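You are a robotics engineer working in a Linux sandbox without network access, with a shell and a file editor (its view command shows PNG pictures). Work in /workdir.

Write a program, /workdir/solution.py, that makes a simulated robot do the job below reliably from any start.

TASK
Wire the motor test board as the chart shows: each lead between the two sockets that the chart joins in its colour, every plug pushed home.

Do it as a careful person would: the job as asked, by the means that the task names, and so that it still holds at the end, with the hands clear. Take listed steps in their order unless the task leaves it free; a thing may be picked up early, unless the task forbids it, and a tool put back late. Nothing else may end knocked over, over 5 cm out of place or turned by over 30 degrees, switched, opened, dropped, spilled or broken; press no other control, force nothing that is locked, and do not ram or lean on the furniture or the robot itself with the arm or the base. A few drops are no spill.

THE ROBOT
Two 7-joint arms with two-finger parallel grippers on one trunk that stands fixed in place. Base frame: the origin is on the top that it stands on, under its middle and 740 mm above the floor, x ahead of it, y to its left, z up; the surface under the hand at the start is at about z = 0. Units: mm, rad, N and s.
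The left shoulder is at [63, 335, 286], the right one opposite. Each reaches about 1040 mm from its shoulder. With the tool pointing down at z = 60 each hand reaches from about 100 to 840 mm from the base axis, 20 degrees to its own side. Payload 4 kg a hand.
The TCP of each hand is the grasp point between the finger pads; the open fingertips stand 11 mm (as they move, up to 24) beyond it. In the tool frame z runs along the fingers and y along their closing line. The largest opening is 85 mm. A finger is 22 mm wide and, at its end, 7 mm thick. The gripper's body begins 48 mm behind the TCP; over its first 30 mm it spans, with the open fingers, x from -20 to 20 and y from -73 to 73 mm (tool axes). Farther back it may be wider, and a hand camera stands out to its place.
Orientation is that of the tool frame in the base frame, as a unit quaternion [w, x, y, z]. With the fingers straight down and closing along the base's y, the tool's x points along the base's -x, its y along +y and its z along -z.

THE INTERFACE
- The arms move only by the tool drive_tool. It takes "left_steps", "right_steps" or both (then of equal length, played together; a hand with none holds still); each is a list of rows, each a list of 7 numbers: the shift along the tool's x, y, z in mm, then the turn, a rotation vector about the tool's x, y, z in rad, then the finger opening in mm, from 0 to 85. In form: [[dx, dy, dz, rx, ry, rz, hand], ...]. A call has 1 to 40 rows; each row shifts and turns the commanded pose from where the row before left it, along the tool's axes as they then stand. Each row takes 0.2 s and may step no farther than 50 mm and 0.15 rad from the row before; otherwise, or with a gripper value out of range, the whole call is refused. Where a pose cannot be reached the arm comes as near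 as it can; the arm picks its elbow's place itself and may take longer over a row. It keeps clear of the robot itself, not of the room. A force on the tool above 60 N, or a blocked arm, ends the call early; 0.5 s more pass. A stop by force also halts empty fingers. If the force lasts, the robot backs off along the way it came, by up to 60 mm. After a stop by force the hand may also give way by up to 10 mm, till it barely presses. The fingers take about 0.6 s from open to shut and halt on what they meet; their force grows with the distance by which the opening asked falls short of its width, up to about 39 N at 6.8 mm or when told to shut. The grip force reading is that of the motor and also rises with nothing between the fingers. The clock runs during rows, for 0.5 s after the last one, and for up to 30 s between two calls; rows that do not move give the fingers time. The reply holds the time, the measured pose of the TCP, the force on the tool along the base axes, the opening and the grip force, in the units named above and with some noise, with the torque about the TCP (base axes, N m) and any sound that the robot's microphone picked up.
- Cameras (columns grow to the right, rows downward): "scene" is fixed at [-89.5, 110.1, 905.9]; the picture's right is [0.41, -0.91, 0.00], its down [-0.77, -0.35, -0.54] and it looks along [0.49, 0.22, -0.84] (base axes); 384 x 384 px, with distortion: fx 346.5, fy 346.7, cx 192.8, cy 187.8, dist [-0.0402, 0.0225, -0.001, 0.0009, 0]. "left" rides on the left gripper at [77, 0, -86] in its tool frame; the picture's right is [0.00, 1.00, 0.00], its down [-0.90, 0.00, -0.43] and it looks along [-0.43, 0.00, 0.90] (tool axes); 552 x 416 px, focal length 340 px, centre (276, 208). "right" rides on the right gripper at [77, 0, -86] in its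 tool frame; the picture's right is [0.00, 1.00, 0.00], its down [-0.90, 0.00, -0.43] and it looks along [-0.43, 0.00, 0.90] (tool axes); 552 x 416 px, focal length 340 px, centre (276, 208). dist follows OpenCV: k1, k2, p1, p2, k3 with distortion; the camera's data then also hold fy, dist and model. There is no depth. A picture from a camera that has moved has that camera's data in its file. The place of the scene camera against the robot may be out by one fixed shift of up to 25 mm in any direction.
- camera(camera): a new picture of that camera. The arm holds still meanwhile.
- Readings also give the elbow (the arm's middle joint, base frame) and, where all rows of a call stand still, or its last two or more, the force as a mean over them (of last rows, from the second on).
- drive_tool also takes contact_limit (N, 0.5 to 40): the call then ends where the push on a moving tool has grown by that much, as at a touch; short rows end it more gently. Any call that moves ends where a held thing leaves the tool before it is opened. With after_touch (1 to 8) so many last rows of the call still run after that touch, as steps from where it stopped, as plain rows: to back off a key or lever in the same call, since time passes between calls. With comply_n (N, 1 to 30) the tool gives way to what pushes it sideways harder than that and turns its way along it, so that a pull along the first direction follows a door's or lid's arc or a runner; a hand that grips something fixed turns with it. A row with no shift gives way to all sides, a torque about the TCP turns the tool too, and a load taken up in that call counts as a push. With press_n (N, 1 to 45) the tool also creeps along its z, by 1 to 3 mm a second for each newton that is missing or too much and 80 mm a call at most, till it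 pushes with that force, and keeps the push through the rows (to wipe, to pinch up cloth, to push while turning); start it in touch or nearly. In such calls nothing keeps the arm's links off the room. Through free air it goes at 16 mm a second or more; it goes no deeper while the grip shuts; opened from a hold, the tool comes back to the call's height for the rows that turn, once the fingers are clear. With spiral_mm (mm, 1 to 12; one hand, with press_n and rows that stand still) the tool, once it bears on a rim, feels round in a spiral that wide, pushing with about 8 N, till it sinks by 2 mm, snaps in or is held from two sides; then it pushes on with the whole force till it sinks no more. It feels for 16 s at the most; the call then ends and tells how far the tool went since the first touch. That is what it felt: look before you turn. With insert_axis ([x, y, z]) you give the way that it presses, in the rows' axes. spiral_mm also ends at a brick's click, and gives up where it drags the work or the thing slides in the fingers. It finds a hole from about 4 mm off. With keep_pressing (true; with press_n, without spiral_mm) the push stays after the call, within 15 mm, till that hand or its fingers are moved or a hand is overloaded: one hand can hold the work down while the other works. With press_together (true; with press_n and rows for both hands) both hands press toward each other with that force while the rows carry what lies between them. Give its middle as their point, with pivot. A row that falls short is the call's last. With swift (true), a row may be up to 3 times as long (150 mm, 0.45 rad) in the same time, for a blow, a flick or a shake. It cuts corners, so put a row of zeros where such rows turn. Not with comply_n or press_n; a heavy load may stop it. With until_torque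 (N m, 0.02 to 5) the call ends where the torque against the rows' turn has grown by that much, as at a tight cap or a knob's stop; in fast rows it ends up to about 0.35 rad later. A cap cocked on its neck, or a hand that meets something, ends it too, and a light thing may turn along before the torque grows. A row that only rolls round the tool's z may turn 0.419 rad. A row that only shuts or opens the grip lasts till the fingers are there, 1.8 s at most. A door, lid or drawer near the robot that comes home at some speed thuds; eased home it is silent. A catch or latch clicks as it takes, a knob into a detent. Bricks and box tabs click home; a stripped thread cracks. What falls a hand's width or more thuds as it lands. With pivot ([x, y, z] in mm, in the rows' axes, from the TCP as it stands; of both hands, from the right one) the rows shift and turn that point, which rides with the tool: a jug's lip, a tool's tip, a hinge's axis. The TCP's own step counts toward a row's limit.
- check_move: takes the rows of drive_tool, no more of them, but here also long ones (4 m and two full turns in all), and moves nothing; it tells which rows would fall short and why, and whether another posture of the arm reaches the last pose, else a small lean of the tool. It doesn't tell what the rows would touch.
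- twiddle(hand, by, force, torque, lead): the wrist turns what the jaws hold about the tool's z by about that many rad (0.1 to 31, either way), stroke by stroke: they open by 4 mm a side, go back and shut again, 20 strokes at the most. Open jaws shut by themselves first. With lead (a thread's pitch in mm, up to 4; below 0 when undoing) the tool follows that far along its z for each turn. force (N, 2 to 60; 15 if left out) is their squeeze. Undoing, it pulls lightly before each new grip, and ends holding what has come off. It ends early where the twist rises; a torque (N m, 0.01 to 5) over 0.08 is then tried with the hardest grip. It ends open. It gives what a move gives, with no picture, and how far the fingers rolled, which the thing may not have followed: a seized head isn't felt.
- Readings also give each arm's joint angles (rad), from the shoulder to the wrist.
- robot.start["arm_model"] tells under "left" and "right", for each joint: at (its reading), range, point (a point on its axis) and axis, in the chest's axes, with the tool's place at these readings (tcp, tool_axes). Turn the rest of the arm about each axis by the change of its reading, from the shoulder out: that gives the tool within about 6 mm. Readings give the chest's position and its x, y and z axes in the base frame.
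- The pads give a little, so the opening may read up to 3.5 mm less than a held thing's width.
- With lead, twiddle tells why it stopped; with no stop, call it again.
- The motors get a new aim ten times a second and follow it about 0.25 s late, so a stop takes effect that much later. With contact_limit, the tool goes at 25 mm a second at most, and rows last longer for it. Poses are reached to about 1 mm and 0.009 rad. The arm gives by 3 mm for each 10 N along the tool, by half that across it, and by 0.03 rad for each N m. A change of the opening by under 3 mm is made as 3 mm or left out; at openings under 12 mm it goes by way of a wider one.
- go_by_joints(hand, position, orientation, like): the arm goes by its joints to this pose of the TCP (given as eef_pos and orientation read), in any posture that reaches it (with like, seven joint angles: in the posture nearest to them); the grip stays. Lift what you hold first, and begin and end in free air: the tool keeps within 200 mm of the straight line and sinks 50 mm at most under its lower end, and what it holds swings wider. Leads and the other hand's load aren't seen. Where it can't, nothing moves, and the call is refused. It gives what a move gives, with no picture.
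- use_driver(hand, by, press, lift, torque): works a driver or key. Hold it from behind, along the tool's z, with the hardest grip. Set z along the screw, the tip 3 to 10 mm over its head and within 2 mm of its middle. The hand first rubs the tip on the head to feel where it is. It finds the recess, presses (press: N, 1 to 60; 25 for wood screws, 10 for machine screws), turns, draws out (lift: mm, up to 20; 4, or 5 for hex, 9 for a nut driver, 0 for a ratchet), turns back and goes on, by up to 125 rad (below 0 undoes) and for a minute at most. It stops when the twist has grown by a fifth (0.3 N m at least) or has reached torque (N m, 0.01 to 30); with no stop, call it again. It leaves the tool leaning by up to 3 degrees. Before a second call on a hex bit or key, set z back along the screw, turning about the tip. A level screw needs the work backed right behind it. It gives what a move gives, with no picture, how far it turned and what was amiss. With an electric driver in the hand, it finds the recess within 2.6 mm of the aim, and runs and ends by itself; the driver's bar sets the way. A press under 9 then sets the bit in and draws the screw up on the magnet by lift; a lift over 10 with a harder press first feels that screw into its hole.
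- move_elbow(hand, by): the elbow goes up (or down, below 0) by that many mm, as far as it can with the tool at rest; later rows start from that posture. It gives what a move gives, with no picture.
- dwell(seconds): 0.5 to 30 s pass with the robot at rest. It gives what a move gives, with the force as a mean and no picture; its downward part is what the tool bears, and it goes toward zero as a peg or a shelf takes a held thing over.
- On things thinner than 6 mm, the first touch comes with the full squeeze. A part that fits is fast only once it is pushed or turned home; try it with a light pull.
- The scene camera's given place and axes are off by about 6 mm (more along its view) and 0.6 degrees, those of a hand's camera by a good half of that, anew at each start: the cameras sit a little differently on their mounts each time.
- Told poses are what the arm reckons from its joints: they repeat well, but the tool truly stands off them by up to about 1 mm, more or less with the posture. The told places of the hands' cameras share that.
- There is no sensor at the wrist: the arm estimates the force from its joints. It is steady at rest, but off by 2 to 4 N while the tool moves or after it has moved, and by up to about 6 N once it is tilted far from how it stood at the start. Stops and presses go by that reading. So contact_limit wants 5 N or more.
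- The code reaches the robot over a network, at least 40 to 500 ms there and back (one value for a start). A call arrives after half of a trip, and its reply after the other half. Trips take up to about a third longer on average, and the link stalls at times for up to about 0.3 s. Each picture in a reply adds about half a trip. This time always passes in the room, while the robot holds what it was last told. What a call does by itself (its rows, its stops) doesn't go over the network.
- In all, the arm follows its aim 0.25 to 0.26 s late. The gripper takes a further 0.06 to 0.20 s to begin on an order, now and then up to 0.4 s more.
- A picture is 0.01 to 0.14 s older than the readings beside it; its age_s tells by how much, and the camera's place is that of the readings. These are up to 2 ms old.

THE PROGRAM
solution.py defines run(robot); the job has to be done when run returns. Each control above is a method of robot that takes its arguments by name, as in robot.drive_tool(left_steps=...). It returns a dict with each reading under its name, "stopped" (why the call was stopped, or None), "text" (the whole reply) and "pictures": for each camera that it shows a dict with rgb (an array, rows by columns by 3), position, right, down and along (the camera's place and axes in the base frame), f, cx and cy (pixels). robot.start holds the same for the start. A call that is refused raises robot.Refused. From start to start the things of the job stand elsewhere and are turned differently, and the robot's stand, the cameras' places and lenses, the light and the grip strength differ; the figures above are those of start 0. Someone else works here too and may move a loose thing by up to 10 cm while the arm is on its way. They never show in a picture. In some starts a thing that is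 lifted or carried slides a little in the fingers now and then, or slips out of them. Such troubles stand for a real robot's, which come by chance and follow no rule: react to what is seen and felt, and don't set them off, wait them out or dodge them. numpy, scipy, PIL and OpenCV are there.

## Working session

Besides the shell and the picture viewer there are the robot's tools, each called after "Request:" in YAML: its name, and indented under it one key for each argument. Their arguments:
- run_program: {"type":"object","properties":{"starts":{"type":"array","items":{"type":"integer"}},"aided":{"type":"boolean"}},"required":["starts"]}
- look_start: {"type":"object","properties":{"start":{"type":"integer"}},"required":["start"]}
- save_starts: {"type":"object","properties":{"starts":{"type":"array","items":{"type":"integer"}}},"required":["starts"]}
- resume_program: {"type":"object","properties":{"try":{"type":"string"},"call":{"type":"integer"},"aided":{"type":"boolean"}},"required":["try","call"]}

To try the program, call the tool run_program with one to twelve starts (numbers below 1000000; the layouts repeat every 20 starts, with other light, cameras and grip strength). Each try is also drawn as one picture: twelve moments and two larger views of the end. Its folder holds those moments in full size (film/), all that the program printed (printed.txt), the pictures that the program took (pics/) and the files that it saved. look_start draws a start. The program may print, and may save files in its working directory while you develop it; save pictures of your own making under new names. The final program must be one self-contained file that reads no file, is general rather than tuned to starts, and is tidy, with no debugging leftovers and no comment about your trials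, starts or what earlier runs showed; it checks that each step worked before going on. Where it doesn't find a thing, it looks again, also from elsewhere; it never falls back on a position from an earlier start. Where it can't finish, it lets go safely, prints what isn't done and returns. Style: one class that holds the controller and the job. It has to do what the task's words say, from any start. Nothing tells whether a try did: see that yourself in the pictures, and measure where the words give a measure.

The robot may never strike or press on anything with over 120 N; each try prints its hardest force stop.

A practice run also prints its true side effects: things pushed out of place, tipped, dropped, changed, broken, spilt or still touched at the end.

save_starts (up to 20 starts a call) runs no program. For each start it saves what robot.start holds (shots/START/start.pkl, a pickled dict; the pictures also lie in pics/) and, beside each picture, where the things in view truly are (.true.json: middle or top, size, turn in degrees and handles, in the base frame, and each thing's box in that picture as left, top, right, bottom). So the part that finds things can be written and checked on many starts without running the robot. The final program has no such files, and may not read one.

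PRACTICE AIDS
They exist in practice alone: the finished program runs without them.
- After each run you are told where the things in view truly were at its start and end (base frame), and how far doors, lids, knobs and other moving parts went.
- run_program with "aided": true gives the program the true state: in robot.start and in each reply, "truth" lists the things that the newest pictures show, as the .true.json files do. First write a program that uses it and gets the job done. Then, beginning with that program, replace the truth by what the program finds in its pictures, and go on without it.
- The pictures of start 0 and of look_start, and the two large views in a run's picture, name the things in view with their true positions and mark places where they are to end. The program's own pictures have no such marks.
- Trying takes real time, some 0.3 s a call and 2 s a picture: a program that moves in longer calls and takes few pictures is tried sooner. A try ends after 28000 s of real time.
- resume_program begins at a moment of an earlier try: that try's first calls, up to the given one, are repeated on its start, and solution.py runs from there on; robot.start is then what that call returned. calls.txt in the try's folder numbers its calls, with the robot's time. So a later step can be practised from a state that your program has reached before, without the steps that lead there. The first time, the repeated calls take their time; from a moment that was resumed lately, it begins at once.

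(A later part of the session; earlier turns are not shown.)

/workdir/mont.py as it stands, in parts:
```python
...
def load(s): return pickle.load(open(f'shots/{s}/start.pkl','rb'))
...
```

View /workdir/view/m0.png

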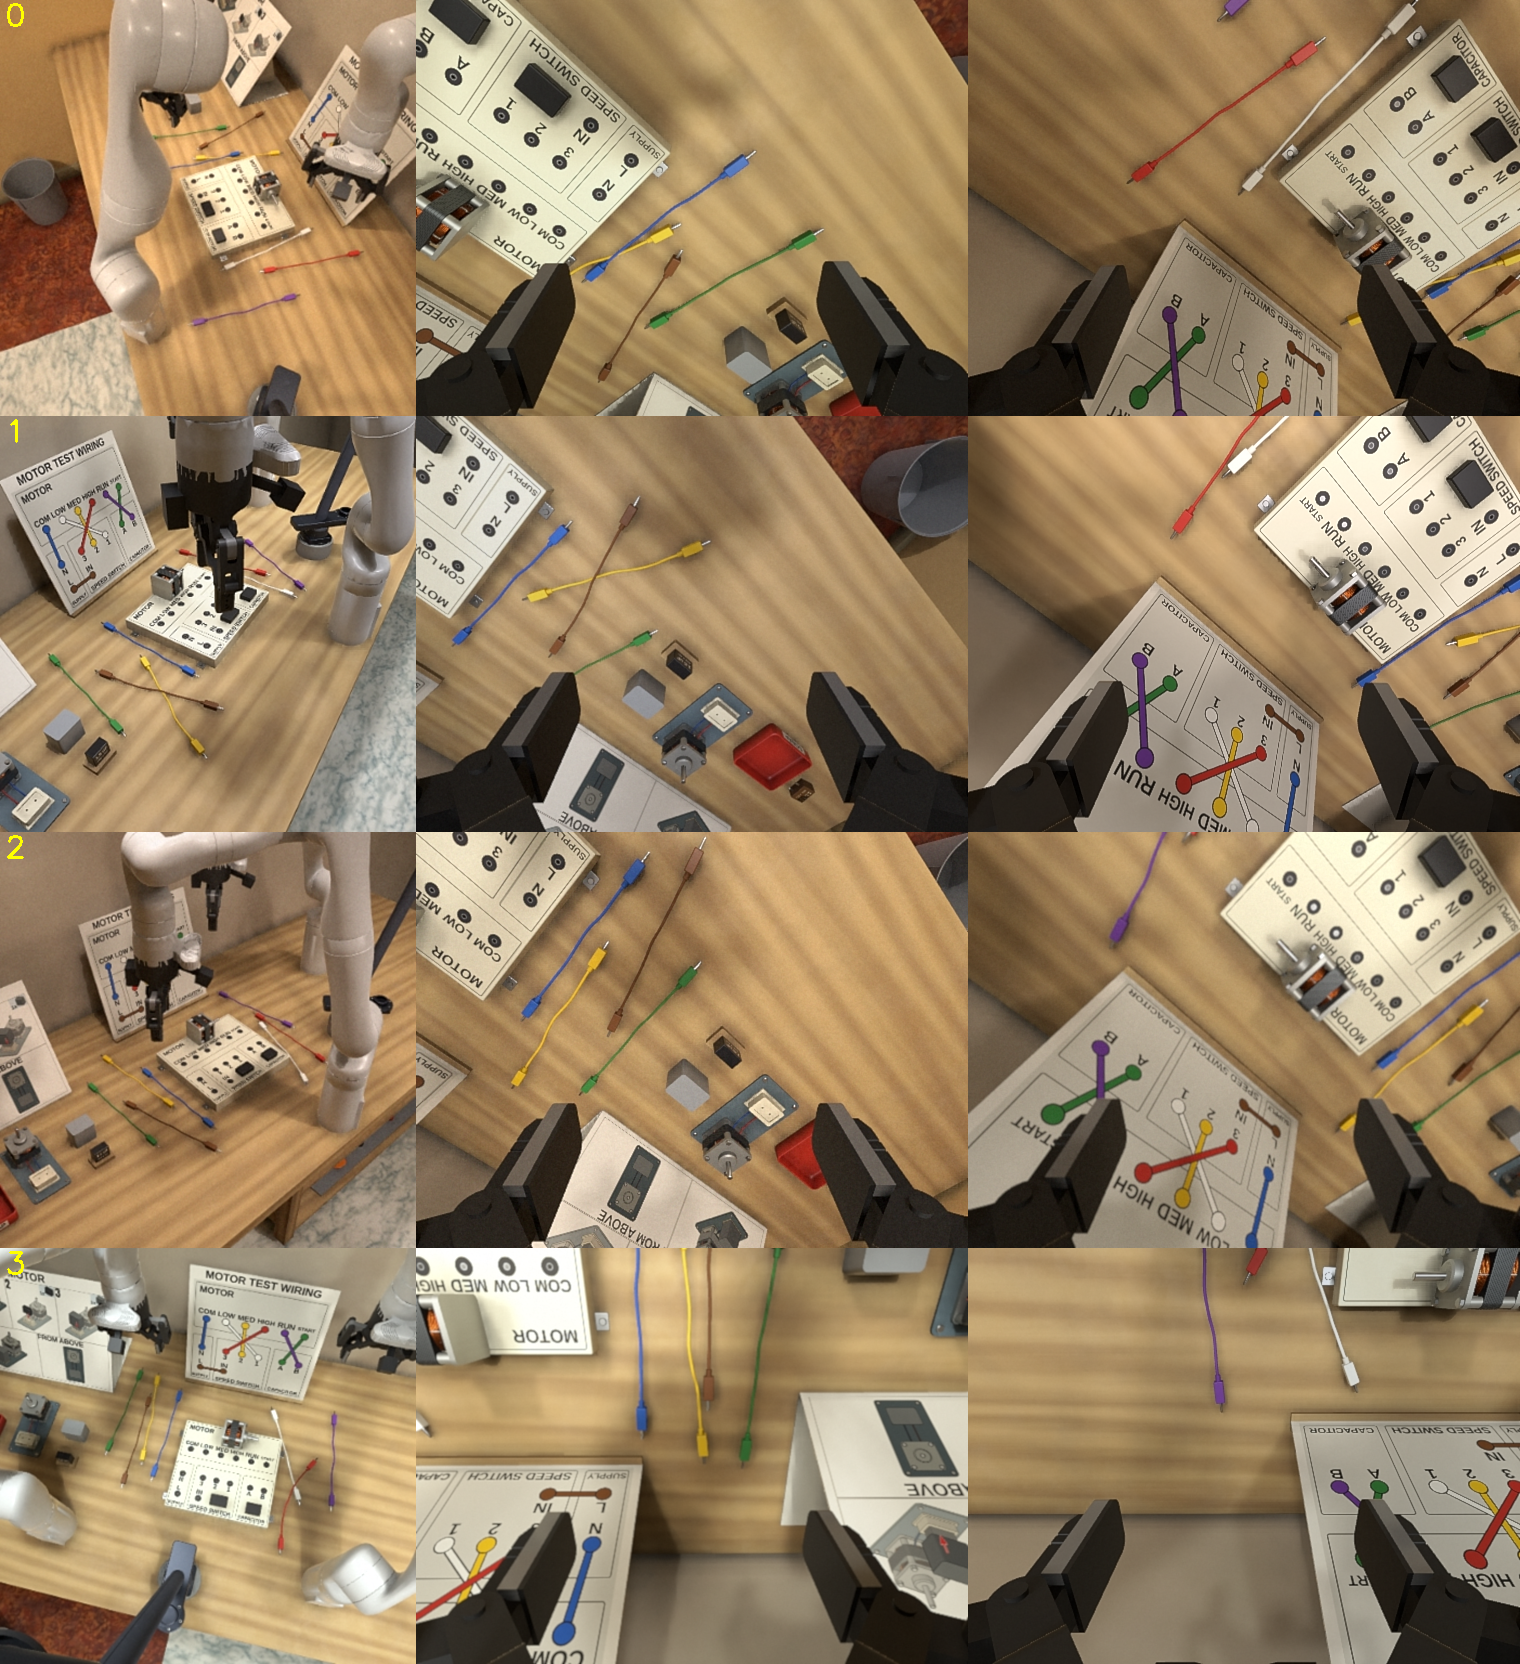

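View /workdir/view/m1.png

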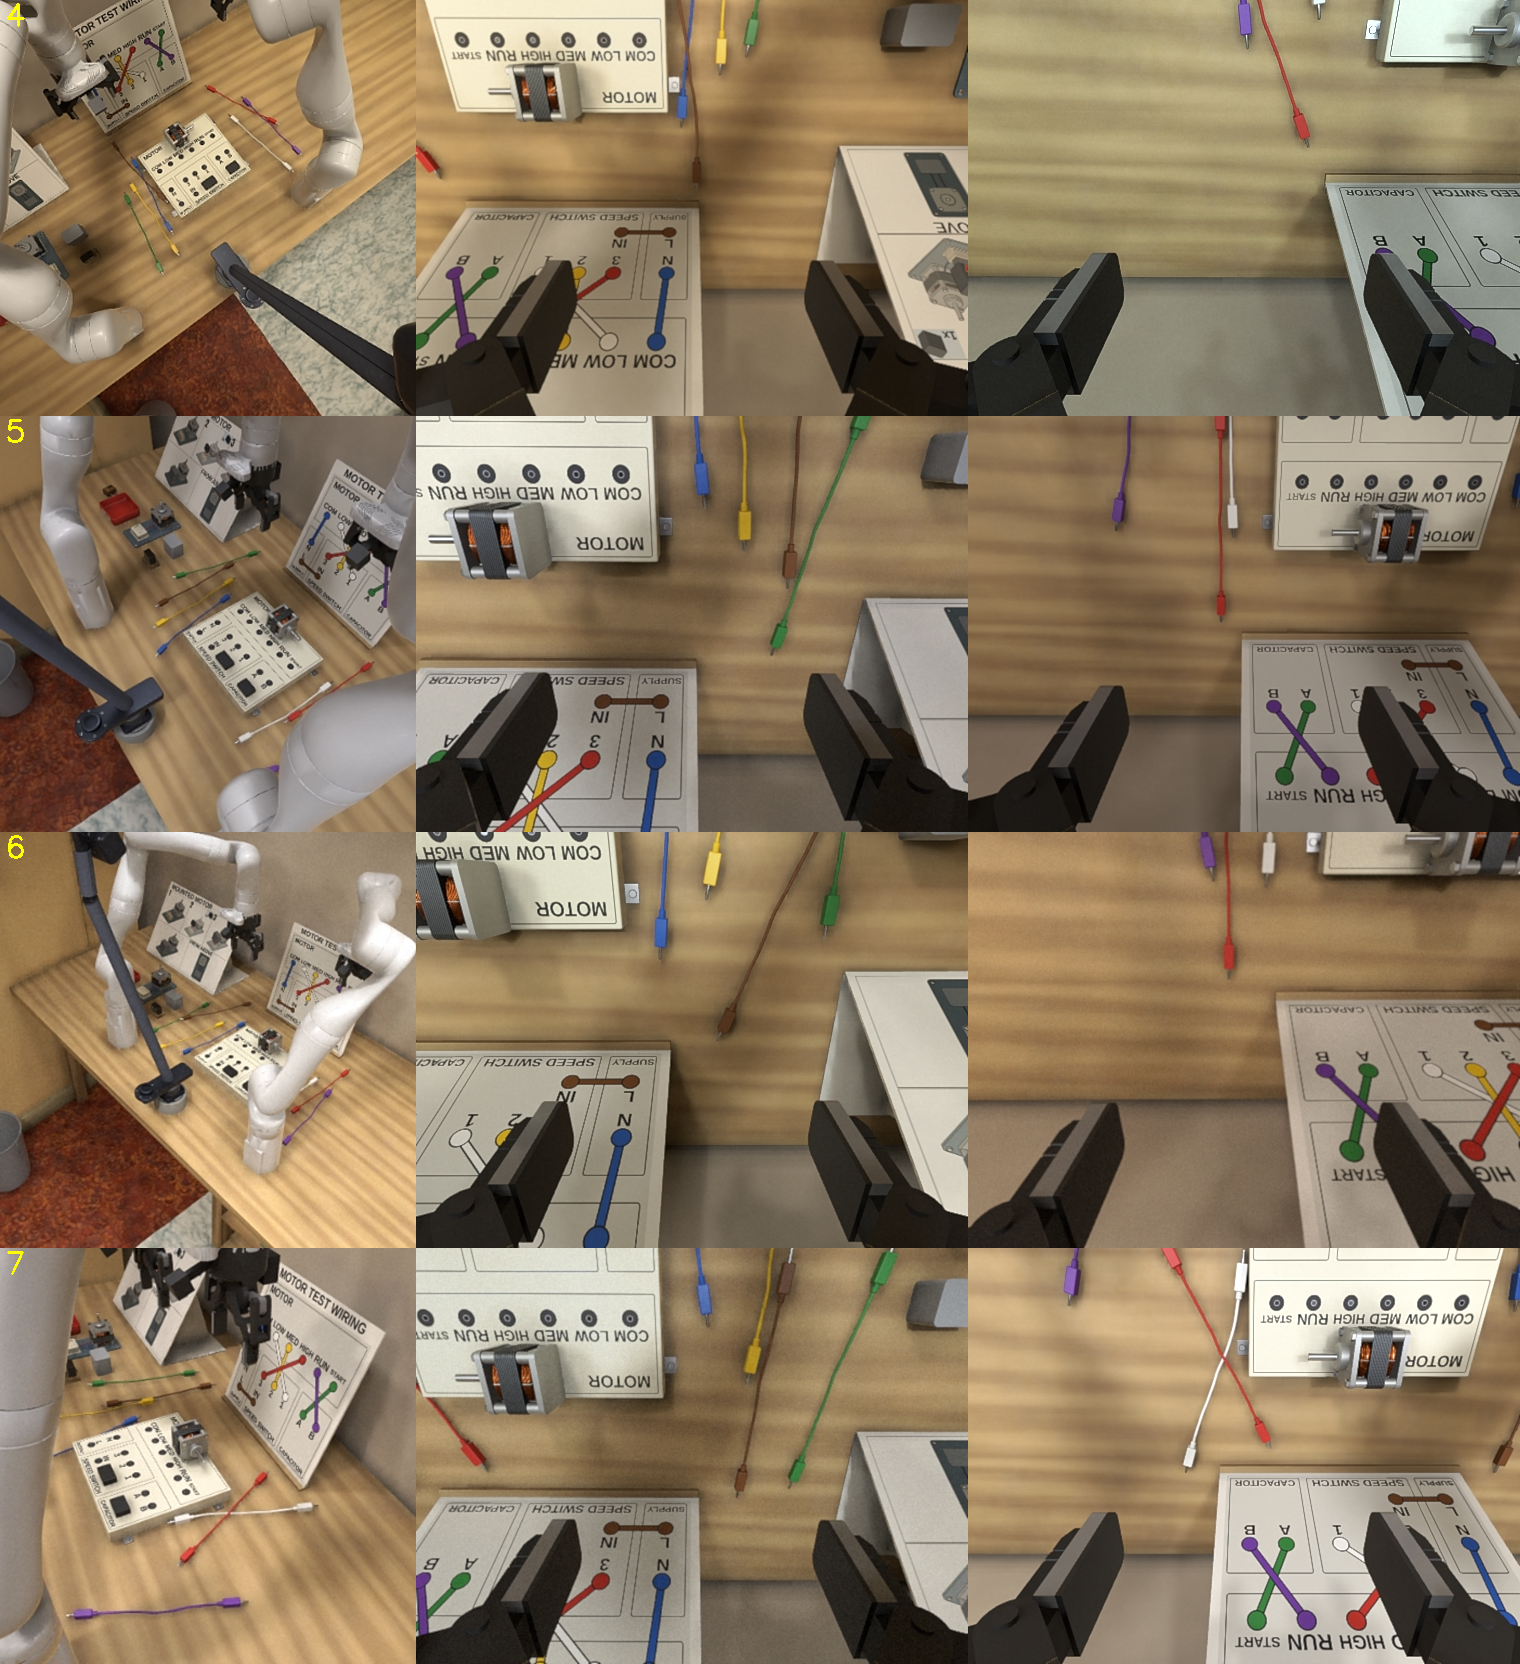

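View /workdir/view/m2.png

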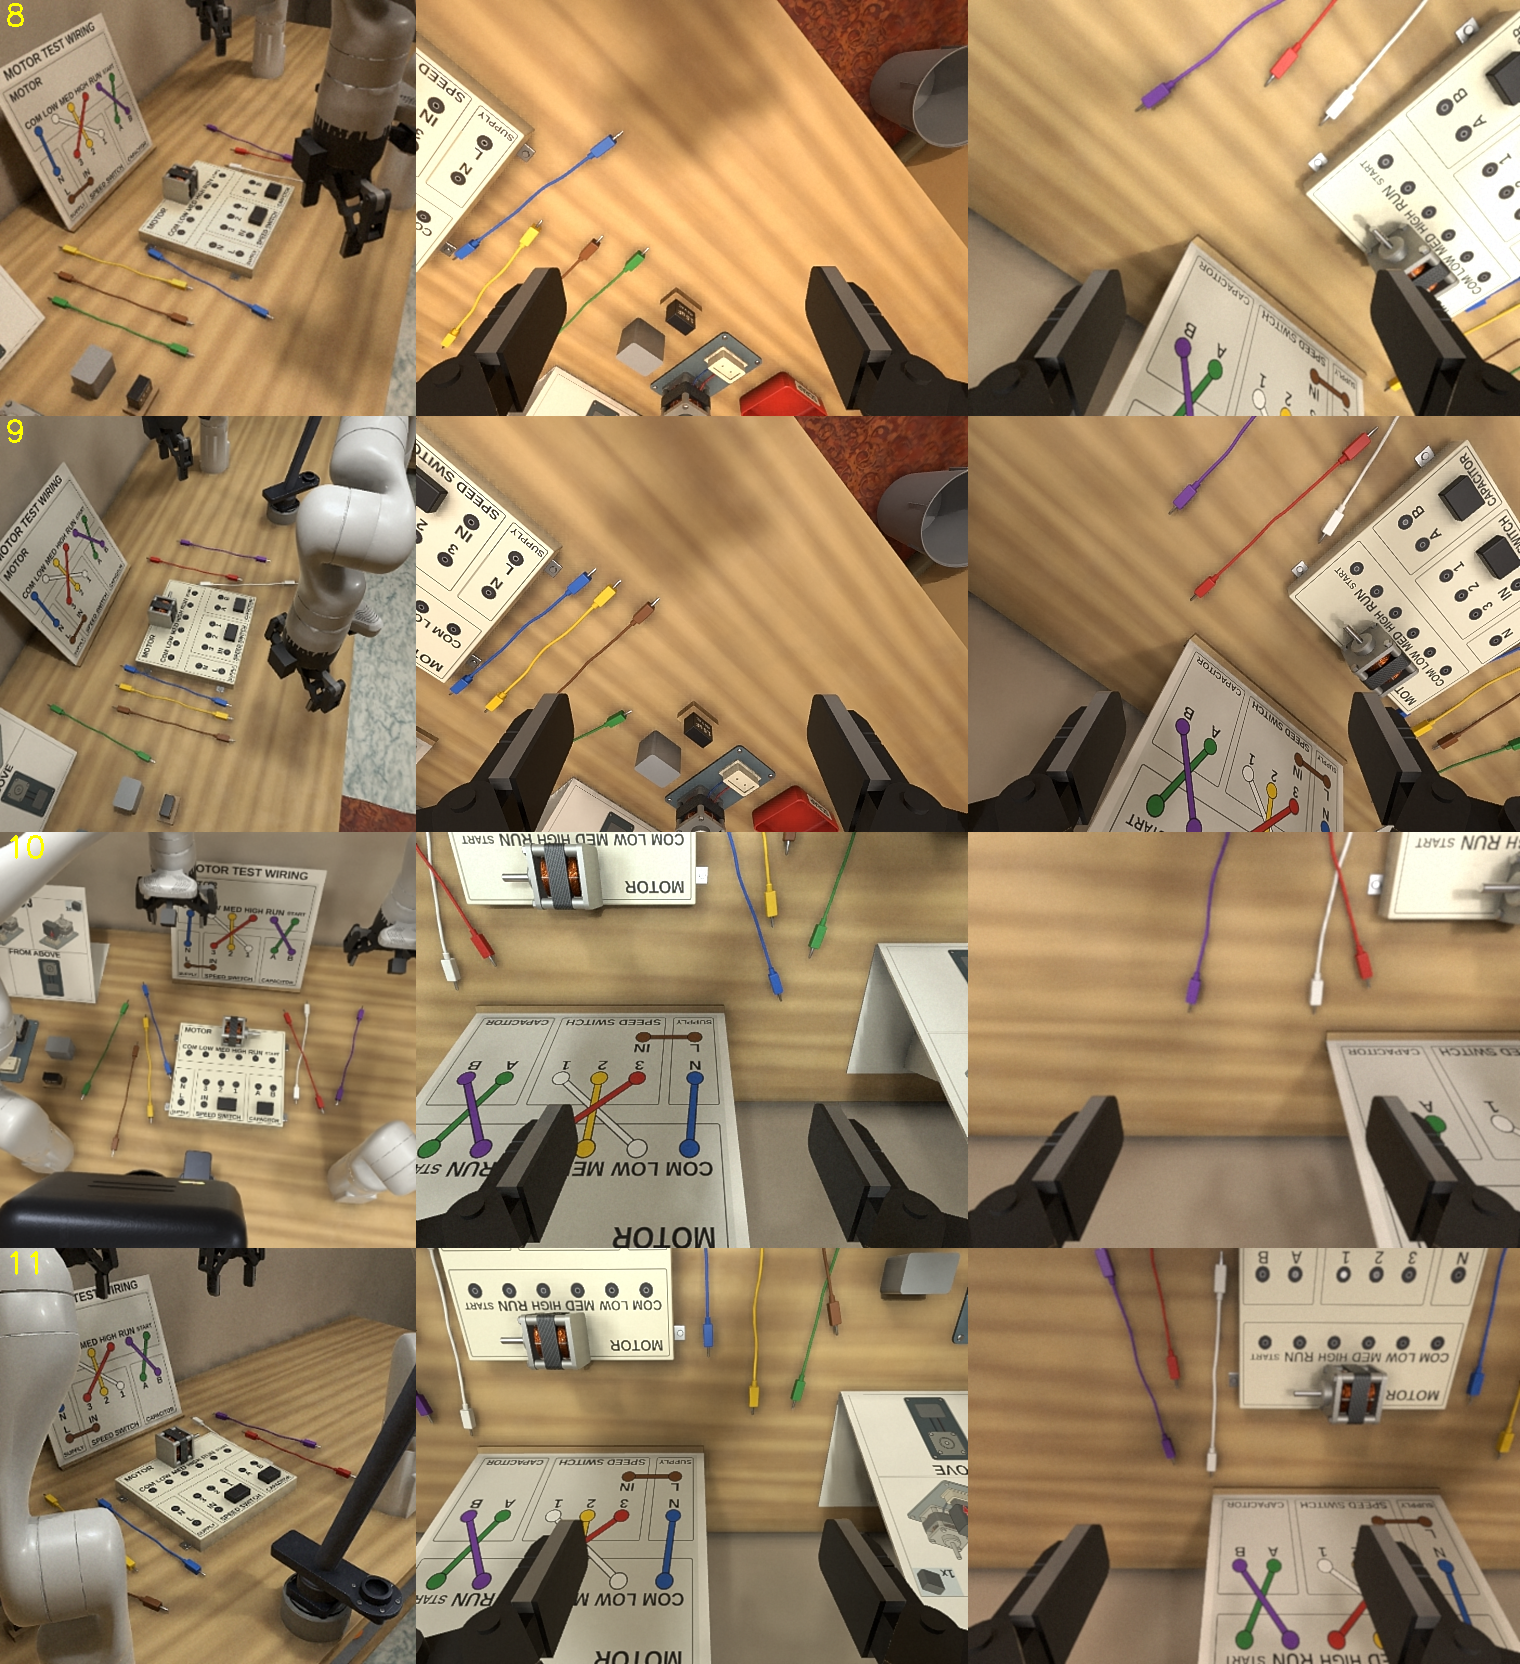

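View /workdir/view/m3.png

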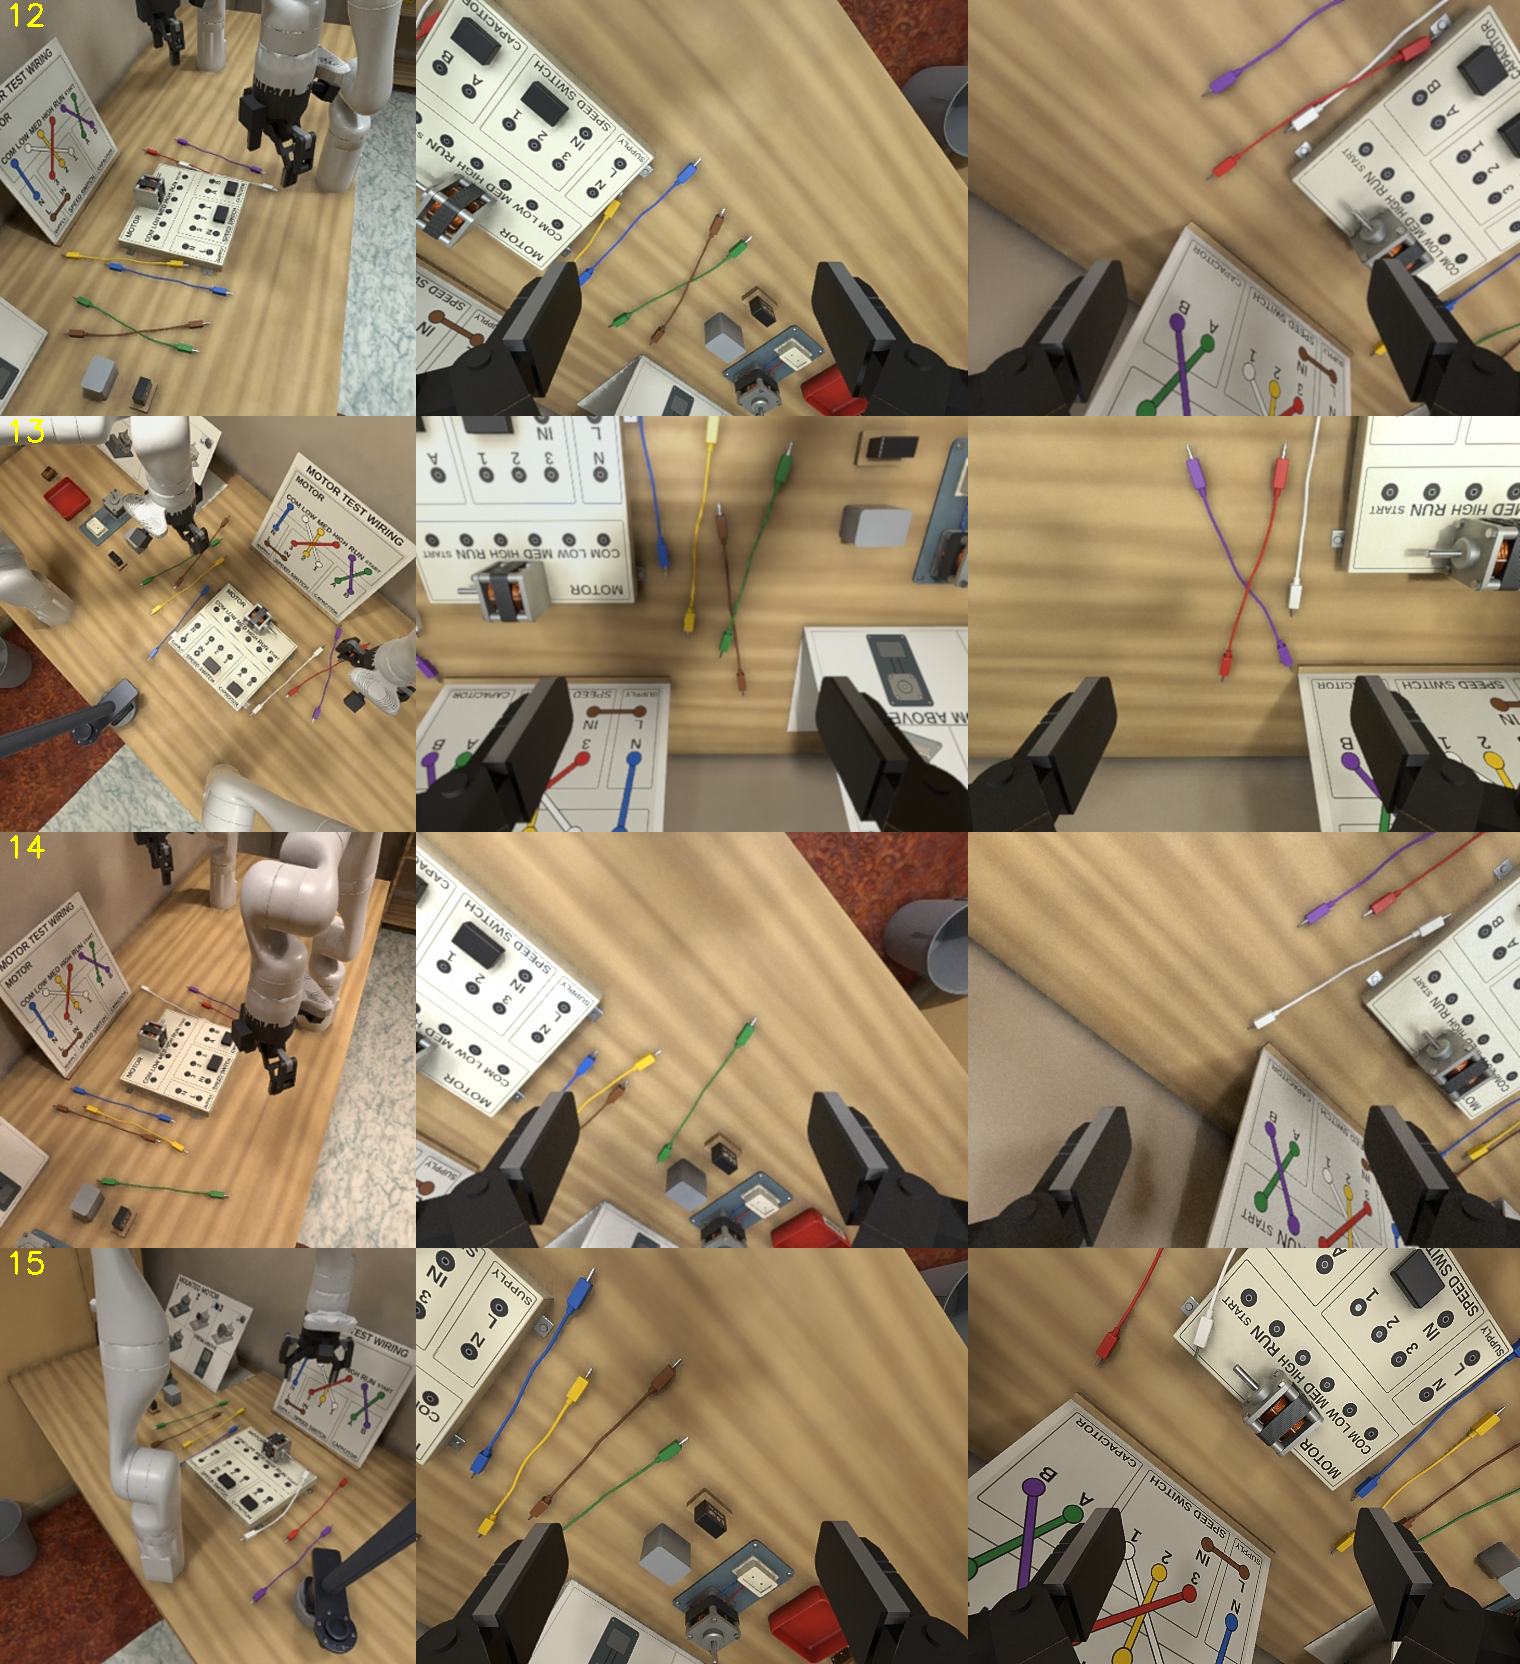

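View /workdir/view/m4.png

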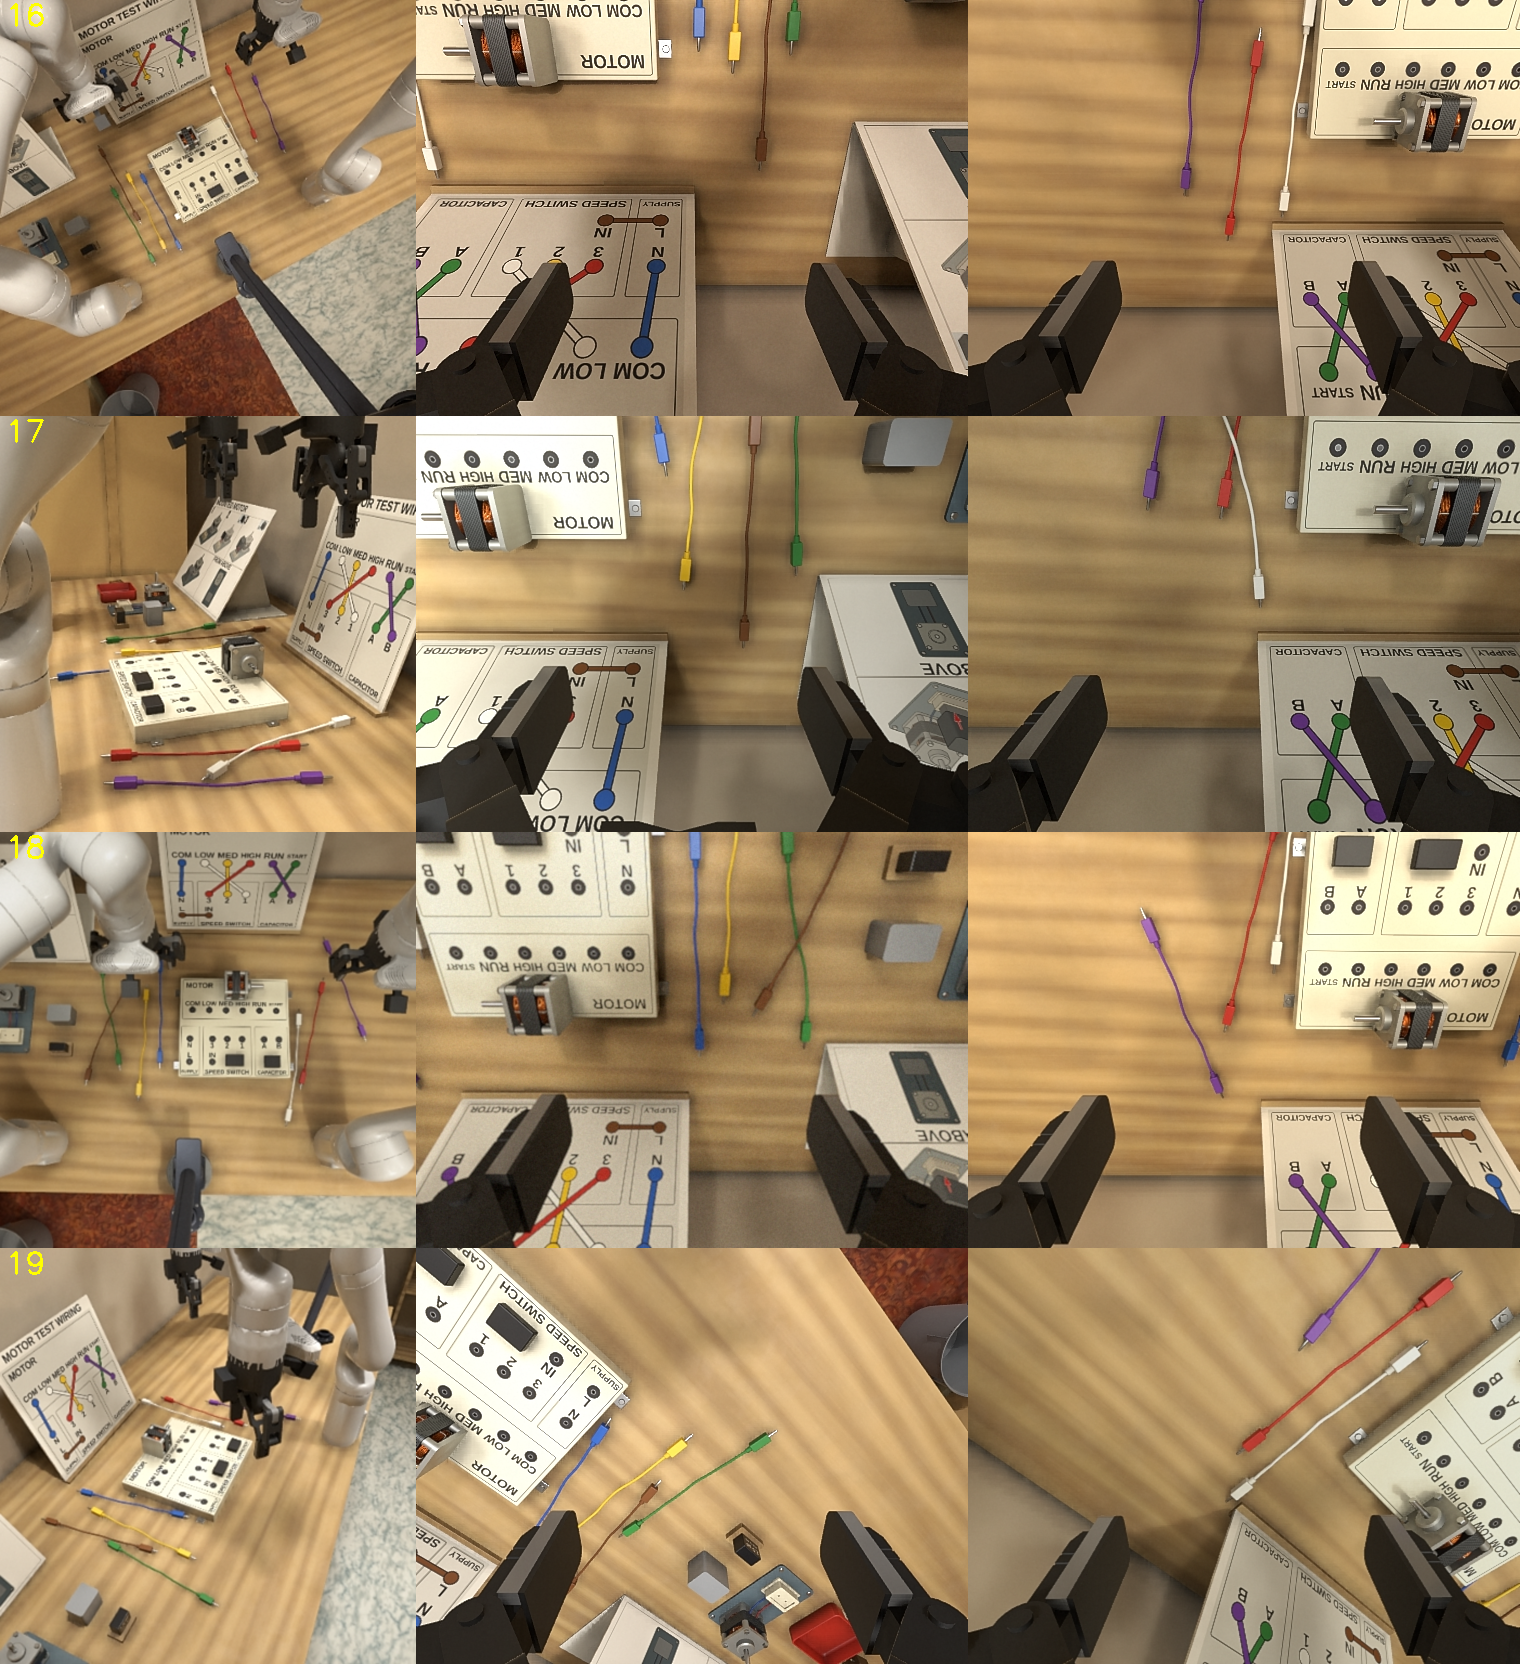

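```bash
cd /workdir; cat > tr.py <<'E'
import json,pickle,numpy as np
names=set()
for s in range(20):
    th={}
    for c in ('scene','left','right'):
        for t in json.load(open(f'shots/{s}/pics/000_{c}.true.json'))['things']:
            th[(t['name'],tuple(t['centre']))]=t
            names.add(t['name'])
    d=pickle.load(open(f'shots/{s}/start.pkl','rb'))
    print(s,d['left_eef_pos'],d['right_eef_pos'],d['chest position'],d['arm_model']['left']['point'][0],d['arm_model']['right']['point'][0], d['pictures']['left']['f'],d['pictures']['right']['f'])
    print('   ',' '.join(f"{t['name'].split()[0]}({t['centre'][0]:.0f},{t['centre'][1]:.0f},{t['centre'][2]:.0f};{t.get('yaw')},{t.get('tilt')})" for k,t in sorted(th.items()) if 'plug' in t['name']))
print(names)
E
python3 tr.py
```

```text
0 [425.3, 460.9, 293.5] [374.1, 42.1, 317.6] [-0.1, 0.1, 285.9] [60.0, 330.0, -128.3] [60.0, -330.0, -128.3] 339.5 339.5
    blue(474,512,6;39.0,90) blue(624,327,6;41.0,90) brown(610,433,6;61.0,90) brown(818,316,6;61.0,90) red(301,109,6;35.0,90) red(438,-86,6;35.0,90) white(268,205,6;50.0,90) white(449,51,6;50.0,90) yellow(563,423,6;29.0,90) yellow(677,215,6;30.0,90)
1 [429.3, 542.3, 376.6] [376.4, 3.1, 348.2] [-0.1, 0.2, 285.9] [60.0, 330.0, -128.3] [60.0, -330.0, -128.3] 339.5 339.5
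    blue(437,366,6;41.0,90) blue(594,186,6;41.0,90) brown(412,460,6;55.0,90) brown(611,330,6;51.0,90) red(180,74,6;51.0,90) red(365,-75,6;51.0,90) white(143,175,6;41.0,90) white(298,-5,6;41.0,90) yellow(458,544,6;23.0,90) yellow(526,317,6;18.0,90)
2 [448.6, 437.6, 366.8] [376.3, 3.9, 348.9] [0.0, 0.1, 285.7] [60.0, 330.0, -128.3] [60.0, -330.0, -128.3] 339.5 339.5
    blue(363,371,6;47.0,90) blue(537,209,6;47.0,90) brown(351,440,6;61.0,90) brown(559,325,6;61.0,90) red(78,125,6;41.0,90) red(244,-46,6;46.0,90) white(129,208,6;18.0,90) white(235,-3,6;32.0,90) yellow(464,314,6;52.0,90) yellow(651,168,6;52.0,90)
3 [423.0, 180.1, 304.9] [463.5, -284.9, 343.8] [-0.1, -0.0, 285.8] [60.0, 330.0, -128.3] [60.0, -330.0, -128.3] 339.5 339.5
    blue(245,132,6;88.0,90) blue(483,123,6;88.0,90) brown(209,203,6;90.0,90) brown(447,203,6;90.0,90) red(133,-221,6;95.0,90) red(360,-270,7;59.0,86) white(265,-244,6;113.0,90) white(482,-148,6;117.0,90) yellow(281,173,6;96.0,90) yellow(518,197,6;96.0,90)
4 [456.4, 58.9, 367.5] [508.8, -371.4, 321.5] [-0.0, -0.0, 285.7] [60.0, 330.0, -128.3] [60.0, -330.0, -128.3] 339.5 339.5
    blue(215,75,6;88.0,90) blue(451,47,6;86.0,90) brown(305,39,6;102.0,89) brown(541,66,6;89.0,90) red(307,-397,8;114.0,89) red(525,-304,6;113.0,90) white(154,-337,6;99.0,90) white(389,-299,6;99.0,90) yellow(148,98,6;89.0,90) yellow(386,95,6;89.0,90)
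5 [431.3, 159.9, 279.9] [428.7, -166.2, 369.0] [-0.0, 0.0, 285.9] [60.0, 330.0, -128.3] [60.0, -330.0, -128.3] 339.5 339.5
    blue(146,129,6;109.0,90) blue(379,174,6;97.0,90) brown(225,260,6;92.0,90) brown(463,269,6;92.0,90) red(302,-194,6;89.0,90) red(540,-200,6;89.0,90) white(180,-170,6;84.0,90) white(417,-182,6;92.0,90) yellow(185,202,6;94.0,90) yellow(423,218,6;94.0,90)
6 [436.0, 145.5, 280.1] [477.8, -259.2, 329.4] [0.0, -0.1, 285.7] [60.0, 330.0, -128.3] [60.0, -330.0, -128.3] 339.5 339.5
    blue(174,136,6;85.0,90) blue(411,114,6;85.0,90) brown(287,273,6;68.0,90) brown(508,184,6;68.0,90) green(390,283,6;88.0,90) purple(150,-335,6;100.0,90) red(254,-274,6;89.0,90) red(492,-277,6;89.0,90) white(390,-234,6;87.0,90) yellow(353,165,6;79.0,90)
7 [429.7, 163.8, 301.0] [439.4, -135.4, 348.5] [0.0, -0.1, 285.7] [60.0, 330.0, -128.3] [60.0, -330.0, -128.3] 339.5 339.5
    blue(358,174,6;100.0,90) brown(333,254,6;83.0,90) brown(569,224,6;83.0,90) green(324,350,6;76.0,90) green(555,293,6;76.0,90) red(321,-216,6;116.0,90) red(533,-109,6;116.0,90) white(344,-138,6;82.0,90) white(569,-212,6;73.0,90) yellow(418,226,6;81.0,90)
8 [448.0, 604.9, 292.2] [375.9, 20.9, 276.9] [0.0, 0.2, 285.7] [60.0, 330.0, -128.3] [60.0, -330.0, -128.3] 339.5 339.5
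    blue(470,513,6;35.0,90) blue(607,318,6;35.0,90) brown(604,479,6;47.0,90) brown(777,316,6;47.0,90) green(622,536,6;46.0,90) green(794,371,6;46.0,90) red(317,55,6;50.0,90) white(354,112,6;52.0,90) yellow(582,408,6;48.0,90) yellow(760,250,6;48.0,90)
9 [451.2, 583.1, 303.3] [375.4, 26.6, 326.8] [-0.0, 0.2, 285.9] [60.0, 330.0, -128.3] [60.0, -330.0, -128.3] 339.5 339.5
    blue(494,453,6;39.0,90) blue(643,267,6;39.0,90) brown(532,526,6;44.0,90) brown(698,356,6;44.0,90) red(275,151,6;43.0,90) red(438,-22,6;43.0,90) white(150,246,6;61.0,90) white(359,131,6;61.0,90) yellow(510,482,6;43.0,90) yellow(672,308,6;43.0,90)
10 [453.6, 76.0, 357.2] [441.0, -318.4, 293.0] [0.0, 0.0, 285.8] [60.0, 330.0, -128.3] [60.0, -330.0, -128.3] 339.5 339.5
    blue(283,98,6;112.0,90) blue(503,188,6;112.0,90) brown(89,194,6;88.0,90) brown(327,184,6;88.0,90) red(232,-269,6;107.0,90) red(455,-187,6;112.0,90) white(249,-212,6;88.0,90) white(485,-237,6;90.0,90) yellow(172,125,6;101.0,90) yellow(406,171,6;101.0,90)
11 [456.2, 58.3, 384.1] [398.7, -228.8, 361.8] [-0.1, 0.0, 285.8] [60.0, 330.0, -128.3] [60.0, -330.0, -128.3] 339.5 339.5
    blue(190,65,6;92.0,90) blue(428,74,6;92.0,90) brown(176,159,6;108.0,90) brown(402,234,6;108.0,90) red(172,-338,6;96.0,90) red(408,-313,6;96.0,90) white(303,-251,6;86.0,90) white(540,-270,6;86.0,90) yellow(271,135,6;91.0,90) yellow(509,139,6;91.0,90)
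12 [406.7, 484.7, 343.3] [374.7, 31.6, 301.4] [0.2, 0.1, 285.7] [60.0, 330.0, -128.3] [60.0, -330.0, -128.3] 339.5 339.5
    blue(480,478,6;47.0,90) blue(653,315,6;47.0,90) brown(557,519,6;69.0,90) brown(774,424,6;58.0,90) red(305,205,6;29.0,88) red(433,5,6;37.0,90) white(225,277,6;37.0,90) white(378,95,6;37.0,90) yellow(529,375,6;56.0,90) yellow(726,242,6;56.0,90)
13 [361.7, 103.9, 347.6] [421.4, -343.9, 288.6] [-0.0, -0.1, 285.8] [60.0, 330.0, -128.3] [60.0, -330.0, -128.3] 339.5 339.5
    blue(162,41,6;96.0,90) blue(399,68,6;96.0,90) brown(359,139,6;99.0,90) brown(593,179,6;99.0,90) red(353,-302,6;82.0,90) red(583,-364,6;77.0,90) white(252,-265,6;86.0,90) white(489,-281,6;86.0,90) yellow(255,126,6;83.0,90) yellow(491,99,6;83.0,90)
14 [400.0, 616.0, 315.6] [376.1, 1.1, 351.9] [0.1, 0.0, 285.8] [60.0, 330.0, -128.3] [60.0, -330.0, -128.3] 339.5 339.5
    blue(549,474,6;49.0,90) blue(728,316,6;49.0,90) brown(597,510,6;49.0,90) brown(775,353,6;49.0,90) green(504,685,6;61.0,90) red(324,161,6;35.0,90) white(346,227,6;32.0,90) white(471,25,6;32.0,90) yellow(545,555,6;36.0,90) yellow(708,383,6;45.0,90)
15 [421.2, 464.5, 291.0] [373.3, 48.1, 302.8] [0.0, -0.1, 285.8] [60.0, 330.0, -128.3] [60.0, -330.0, -128.3] 339.5 339.5
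    blue(342,359,6;51.0,90) blue(527,210,6;51.0,90) brown(424,437,6;45.0,90) brown(591,268,6;45.0,90) red(161,47,6;51.0,90) red(348,-100,6;52.0,90) white(148,146,6;37.0,90) white(332,9,36;69.0,90) yellow(434,344,6;51.0,90) yellow(618,194,6;51.0,90)
16 [445.3, 114.6, 325.5] [375.8, -265.3, 354.4] [-0.1, -0.0, 285.9] [60.0, 330.0, -128.3] [60.0, -330.0, -128.3] 339.5 339.5
    blue(112,125,6;90.0,90) blue(350,124,6;90.0,90) brown(248,196,6;91.0,90) brown(486,202,6;91.0,90) red(303,-246,6;81.0,90) red(538,-282,6;81.0,90) white(261,-189,6;86.0,90) white(498,-205,6;86.0,90) yellow(134,165,6;89.0,90) yellow(372,162,6;89.0,90)
17 [448.2, 101.9, 318.2] [457.0, -293.9, 309.8] [0.0, 0.1, 285.7] [60.0, 330.0, -128.3] [60.0, -330.0, -128.3] 339.5 339.5
    blue(129,34,6;99.0,90) blue(364,71,6;99.0,90) brown(341,168,6;91.0,90) brown(579,173,6;91.0,90) red(185,-260,6;79.0,90) red(418,-309,6;79.0,90) white(297,-335,6;119.0,88) white(523,-270,6;95.0,90) yellow(259,119,6;84.0,90) yellow(496,95,6;84.0,90)
18 [369.1, 74.1, 341.8] [346.8, -301.9, 355.1] [0.1, -0.0, 285.7] [60.0, 330.0, -128.3] [60.0, -330.0, -128.3] 339.5 339.5
    blue(258,77,6;92.0,90) blue(496,84,6;92.0,90) brown(215,247,6;80.0,90) brown(437,166,6;64.0,90) red(212,-262,6;76.0,90) red(443,-319,6;76.0,90) white(125,-226,6;77.0,90) white(360,-258,6;86.0,90) yellow(180,123,6;88.0,90) yellow(418,116,6;88.0,90)
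19 [467.5, 551.9, 340.5] [376.0, 1.3, 283.8] [-0.1, -0.1, 285.8] [60.0, 330.0, -128.3] [60.0, -330.0, -128.3] 339.5 339.5
    blue(556,427,6;53.0,90) blue(746,283,6;53.0,90) brown(649,487,6;52.0,90) brown(835,339,6;52.0,90) red(296,189,6;42.0,90) red(454,11,6;42.0,90) white(358,171,6;43.0,90) white(520,-4,6;43.0,90) yellow(577,529,6;41.0,90) yellow(733,349,6;41.0,90)
{'white lead', 'blue plug', 'yellow lead', 'red lead', 'red plug', 'brown lead', 'green plug', 'green lead', 'blue lead', 'purple lead', 'purple plug', 'brown plug', 'white plug', 'yellow plug'}
```

```bash
cd /workdir; mkdir -p dev; cat > dev/lib0.py <<'E'
import time, pickle, json
import numpy as np, cv2
from scipy.spatial.transform import Rotation as Rot

def unit(v):
    v=np.asarray(v,float); return v/np.linalg.norm(v)
def q2R(q): return Rot.from_quat([q[1],q[2],q[3],q[0]]).as_matrix()
def R2q(R):
    x,y,z,w=Rot.from_matrix(R).as_quat(); return [float(w),float(x),float(y),float(z)]
def frame(z,x):
    z=unit(z); x=np.asarray(x,float); x=unit(x-z*(x@z)); return np.column_stack([x,np.cross(z,x),z])
DOWN=np.array([0,0,-1.]); UP=-DOWN
class Dev:
    def __init__(s,robot):
        s.r=robot; s.last=robot.start; s.n=0
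        s.open={h:min(85.,robot.start[h+'_gripper_width']) for h in('left','right')}
        s.t0=time.time()
    def pose(s,h): return np.array(s.last[h+'_eef_pos'],float),q2R(s.last[h+'_orientation'])
    def note(s,rep,tag=''):
        s.last=rep; s.n+=1
        print(f"[{s.n}] {tag} t={rep['t']} wall={time.time()-s.t0:.1f} stop={rep['stopped']} pics={list(rep.get('pictures',{}))}")
        for h in('left','right'):
            print('    ',h[0],rep[h+'_eef_pos'],rep[h+'_orientation'],'F',rep[h+'_force'],'w',rep[h+'_gripper_width'],rep[h+'_gripper_force'])
        return rep
    def rows(s,h,way,step=40,turn=0.13,n=None):
        p,R=s.pose(h); out=[]
        for (p1,R1,w) in way:
            p1=np.asarray(p1,float)
            rv=Rot.from_matrix(R.T@R1).as_rotvec()
            k=n or max(1,int(np.ceil(max(np.linalg.norm(p1-p)/step,np.linalg.norm(rv)/turn))))
            dp=(p1-p)/k; dR=Rot.from_rotvec(rv/k).as_matrix()
            for i in range(k):
                out.append([*map(float,R.T@dp),*map(float,rv/k),float(w)]); R=R@dR
            p,R=p1,R1
        return out
    def go(s,h,p,R=None,w=None,step=40,turn=.13,**kw):
        if R is None: R=s.pose(h)[1]
        if w is not None: s.open[h]=w
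        rows=s.rows(h,[(p,R,s.open[h])],step,turn)
        for i in range(0,len(rows),40):
            rep=s.note(s.r.drive_tool(**{h+'_steps':rows[i:i+40]},**kw),f'go {h} {np.round(p,1)}')
        return rep
    def grip(s,h,w,n=1):
        s.open[h]=w
        return s.note(s.r.drive_tool(**{h+'_steps':[[0,0,0,0,0,0,float(w)]]*n}),f'grip {h} {w}')
    def joints(s,h,p,R,like=None):
        kw={} if like is None else dict(like=list(map(float,like)))
        return s.note(s.r.go_by_joints(hand=h,position=list(map(float,p)),orientation=R2q(R),**kw),f'joints {h}')
    def pic(s,c,name=None):
        rep=s.r.camera(camera=c); s.last=rep if 'left_eef_pos' in rep else s.last
        if name: pickle.dump(rep,open(name+'.pkl','wb'))
        print('pic',c,name,f"wall={time.time()-s.t0:.1f}")
        return rep['pictures'][c]
E
cat > dev/e1.py <<'E'
def run(robot):
    d=Dev(robot)
    print([t['name'] for t in robot.start['truth']])
    R0=frame(DOWN,[-1,0,0])
    # board from above, camera axis vertical
    Rv=frame([-0.43,0,-0.9],[-1,0,0])
    rep=d.go('right',[330,-50,200],Rv)
    print(rep['text']); print(rep.keys())
    d.pic('right','board')
    print([ (t['name'],t['centre']) for t in d.last.get('truth',[])])
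    d.go('right',[330,-110,130],Rv); d.pic('right','board2')
    d.go('right',[330,20,130],Rv); d.pic('right','board3')
    d.go('right',[400,-50,200],frame([0.5,0,-0.85],[-1,0,0])); d.pic('right','chart')
    d.go('right',[300,-250,250],frame([0,1,-1],[0,0,1])); d.pic('right','other')
    # pick the near blue plug from above
    c=np.array([245,132,6.]); pin=unit([245-483,9,0])
    R=frame(DOWN,pin)
    d.go('left',c+[0,0,100],R,w=30); d.pic('left','plug100')
    d.go('left',c+[0,0,40],R); d.pic('left','plug40')
    d.go('left',c-8*pin+[0,0,10],R,step=5,contact_limit=8); d.pic('left','plugtouch')
    p=d.pose('left')[0]
    d.go('left',p+[0,0,4],R)
    d.grip('left',0); d.pic('left','gripped')
    d.go('left',p+[40,0,80],R,step=20); d.pic('left','lift80');d.pic('right','lift80r')
    d.go('left',p+[100,0,300],R,step=20); d.pic('left','lift300');
    d.go('right',[330,-150,200],frame([0,1,-0.3],[0,0,1])); d.pic('right','lift300r'); d.pic('right','lift300r2'); d.pic('scene','s')
E
cat dev/lib0.py dev/e1.py > solution.py
```

```text
(no output)
```

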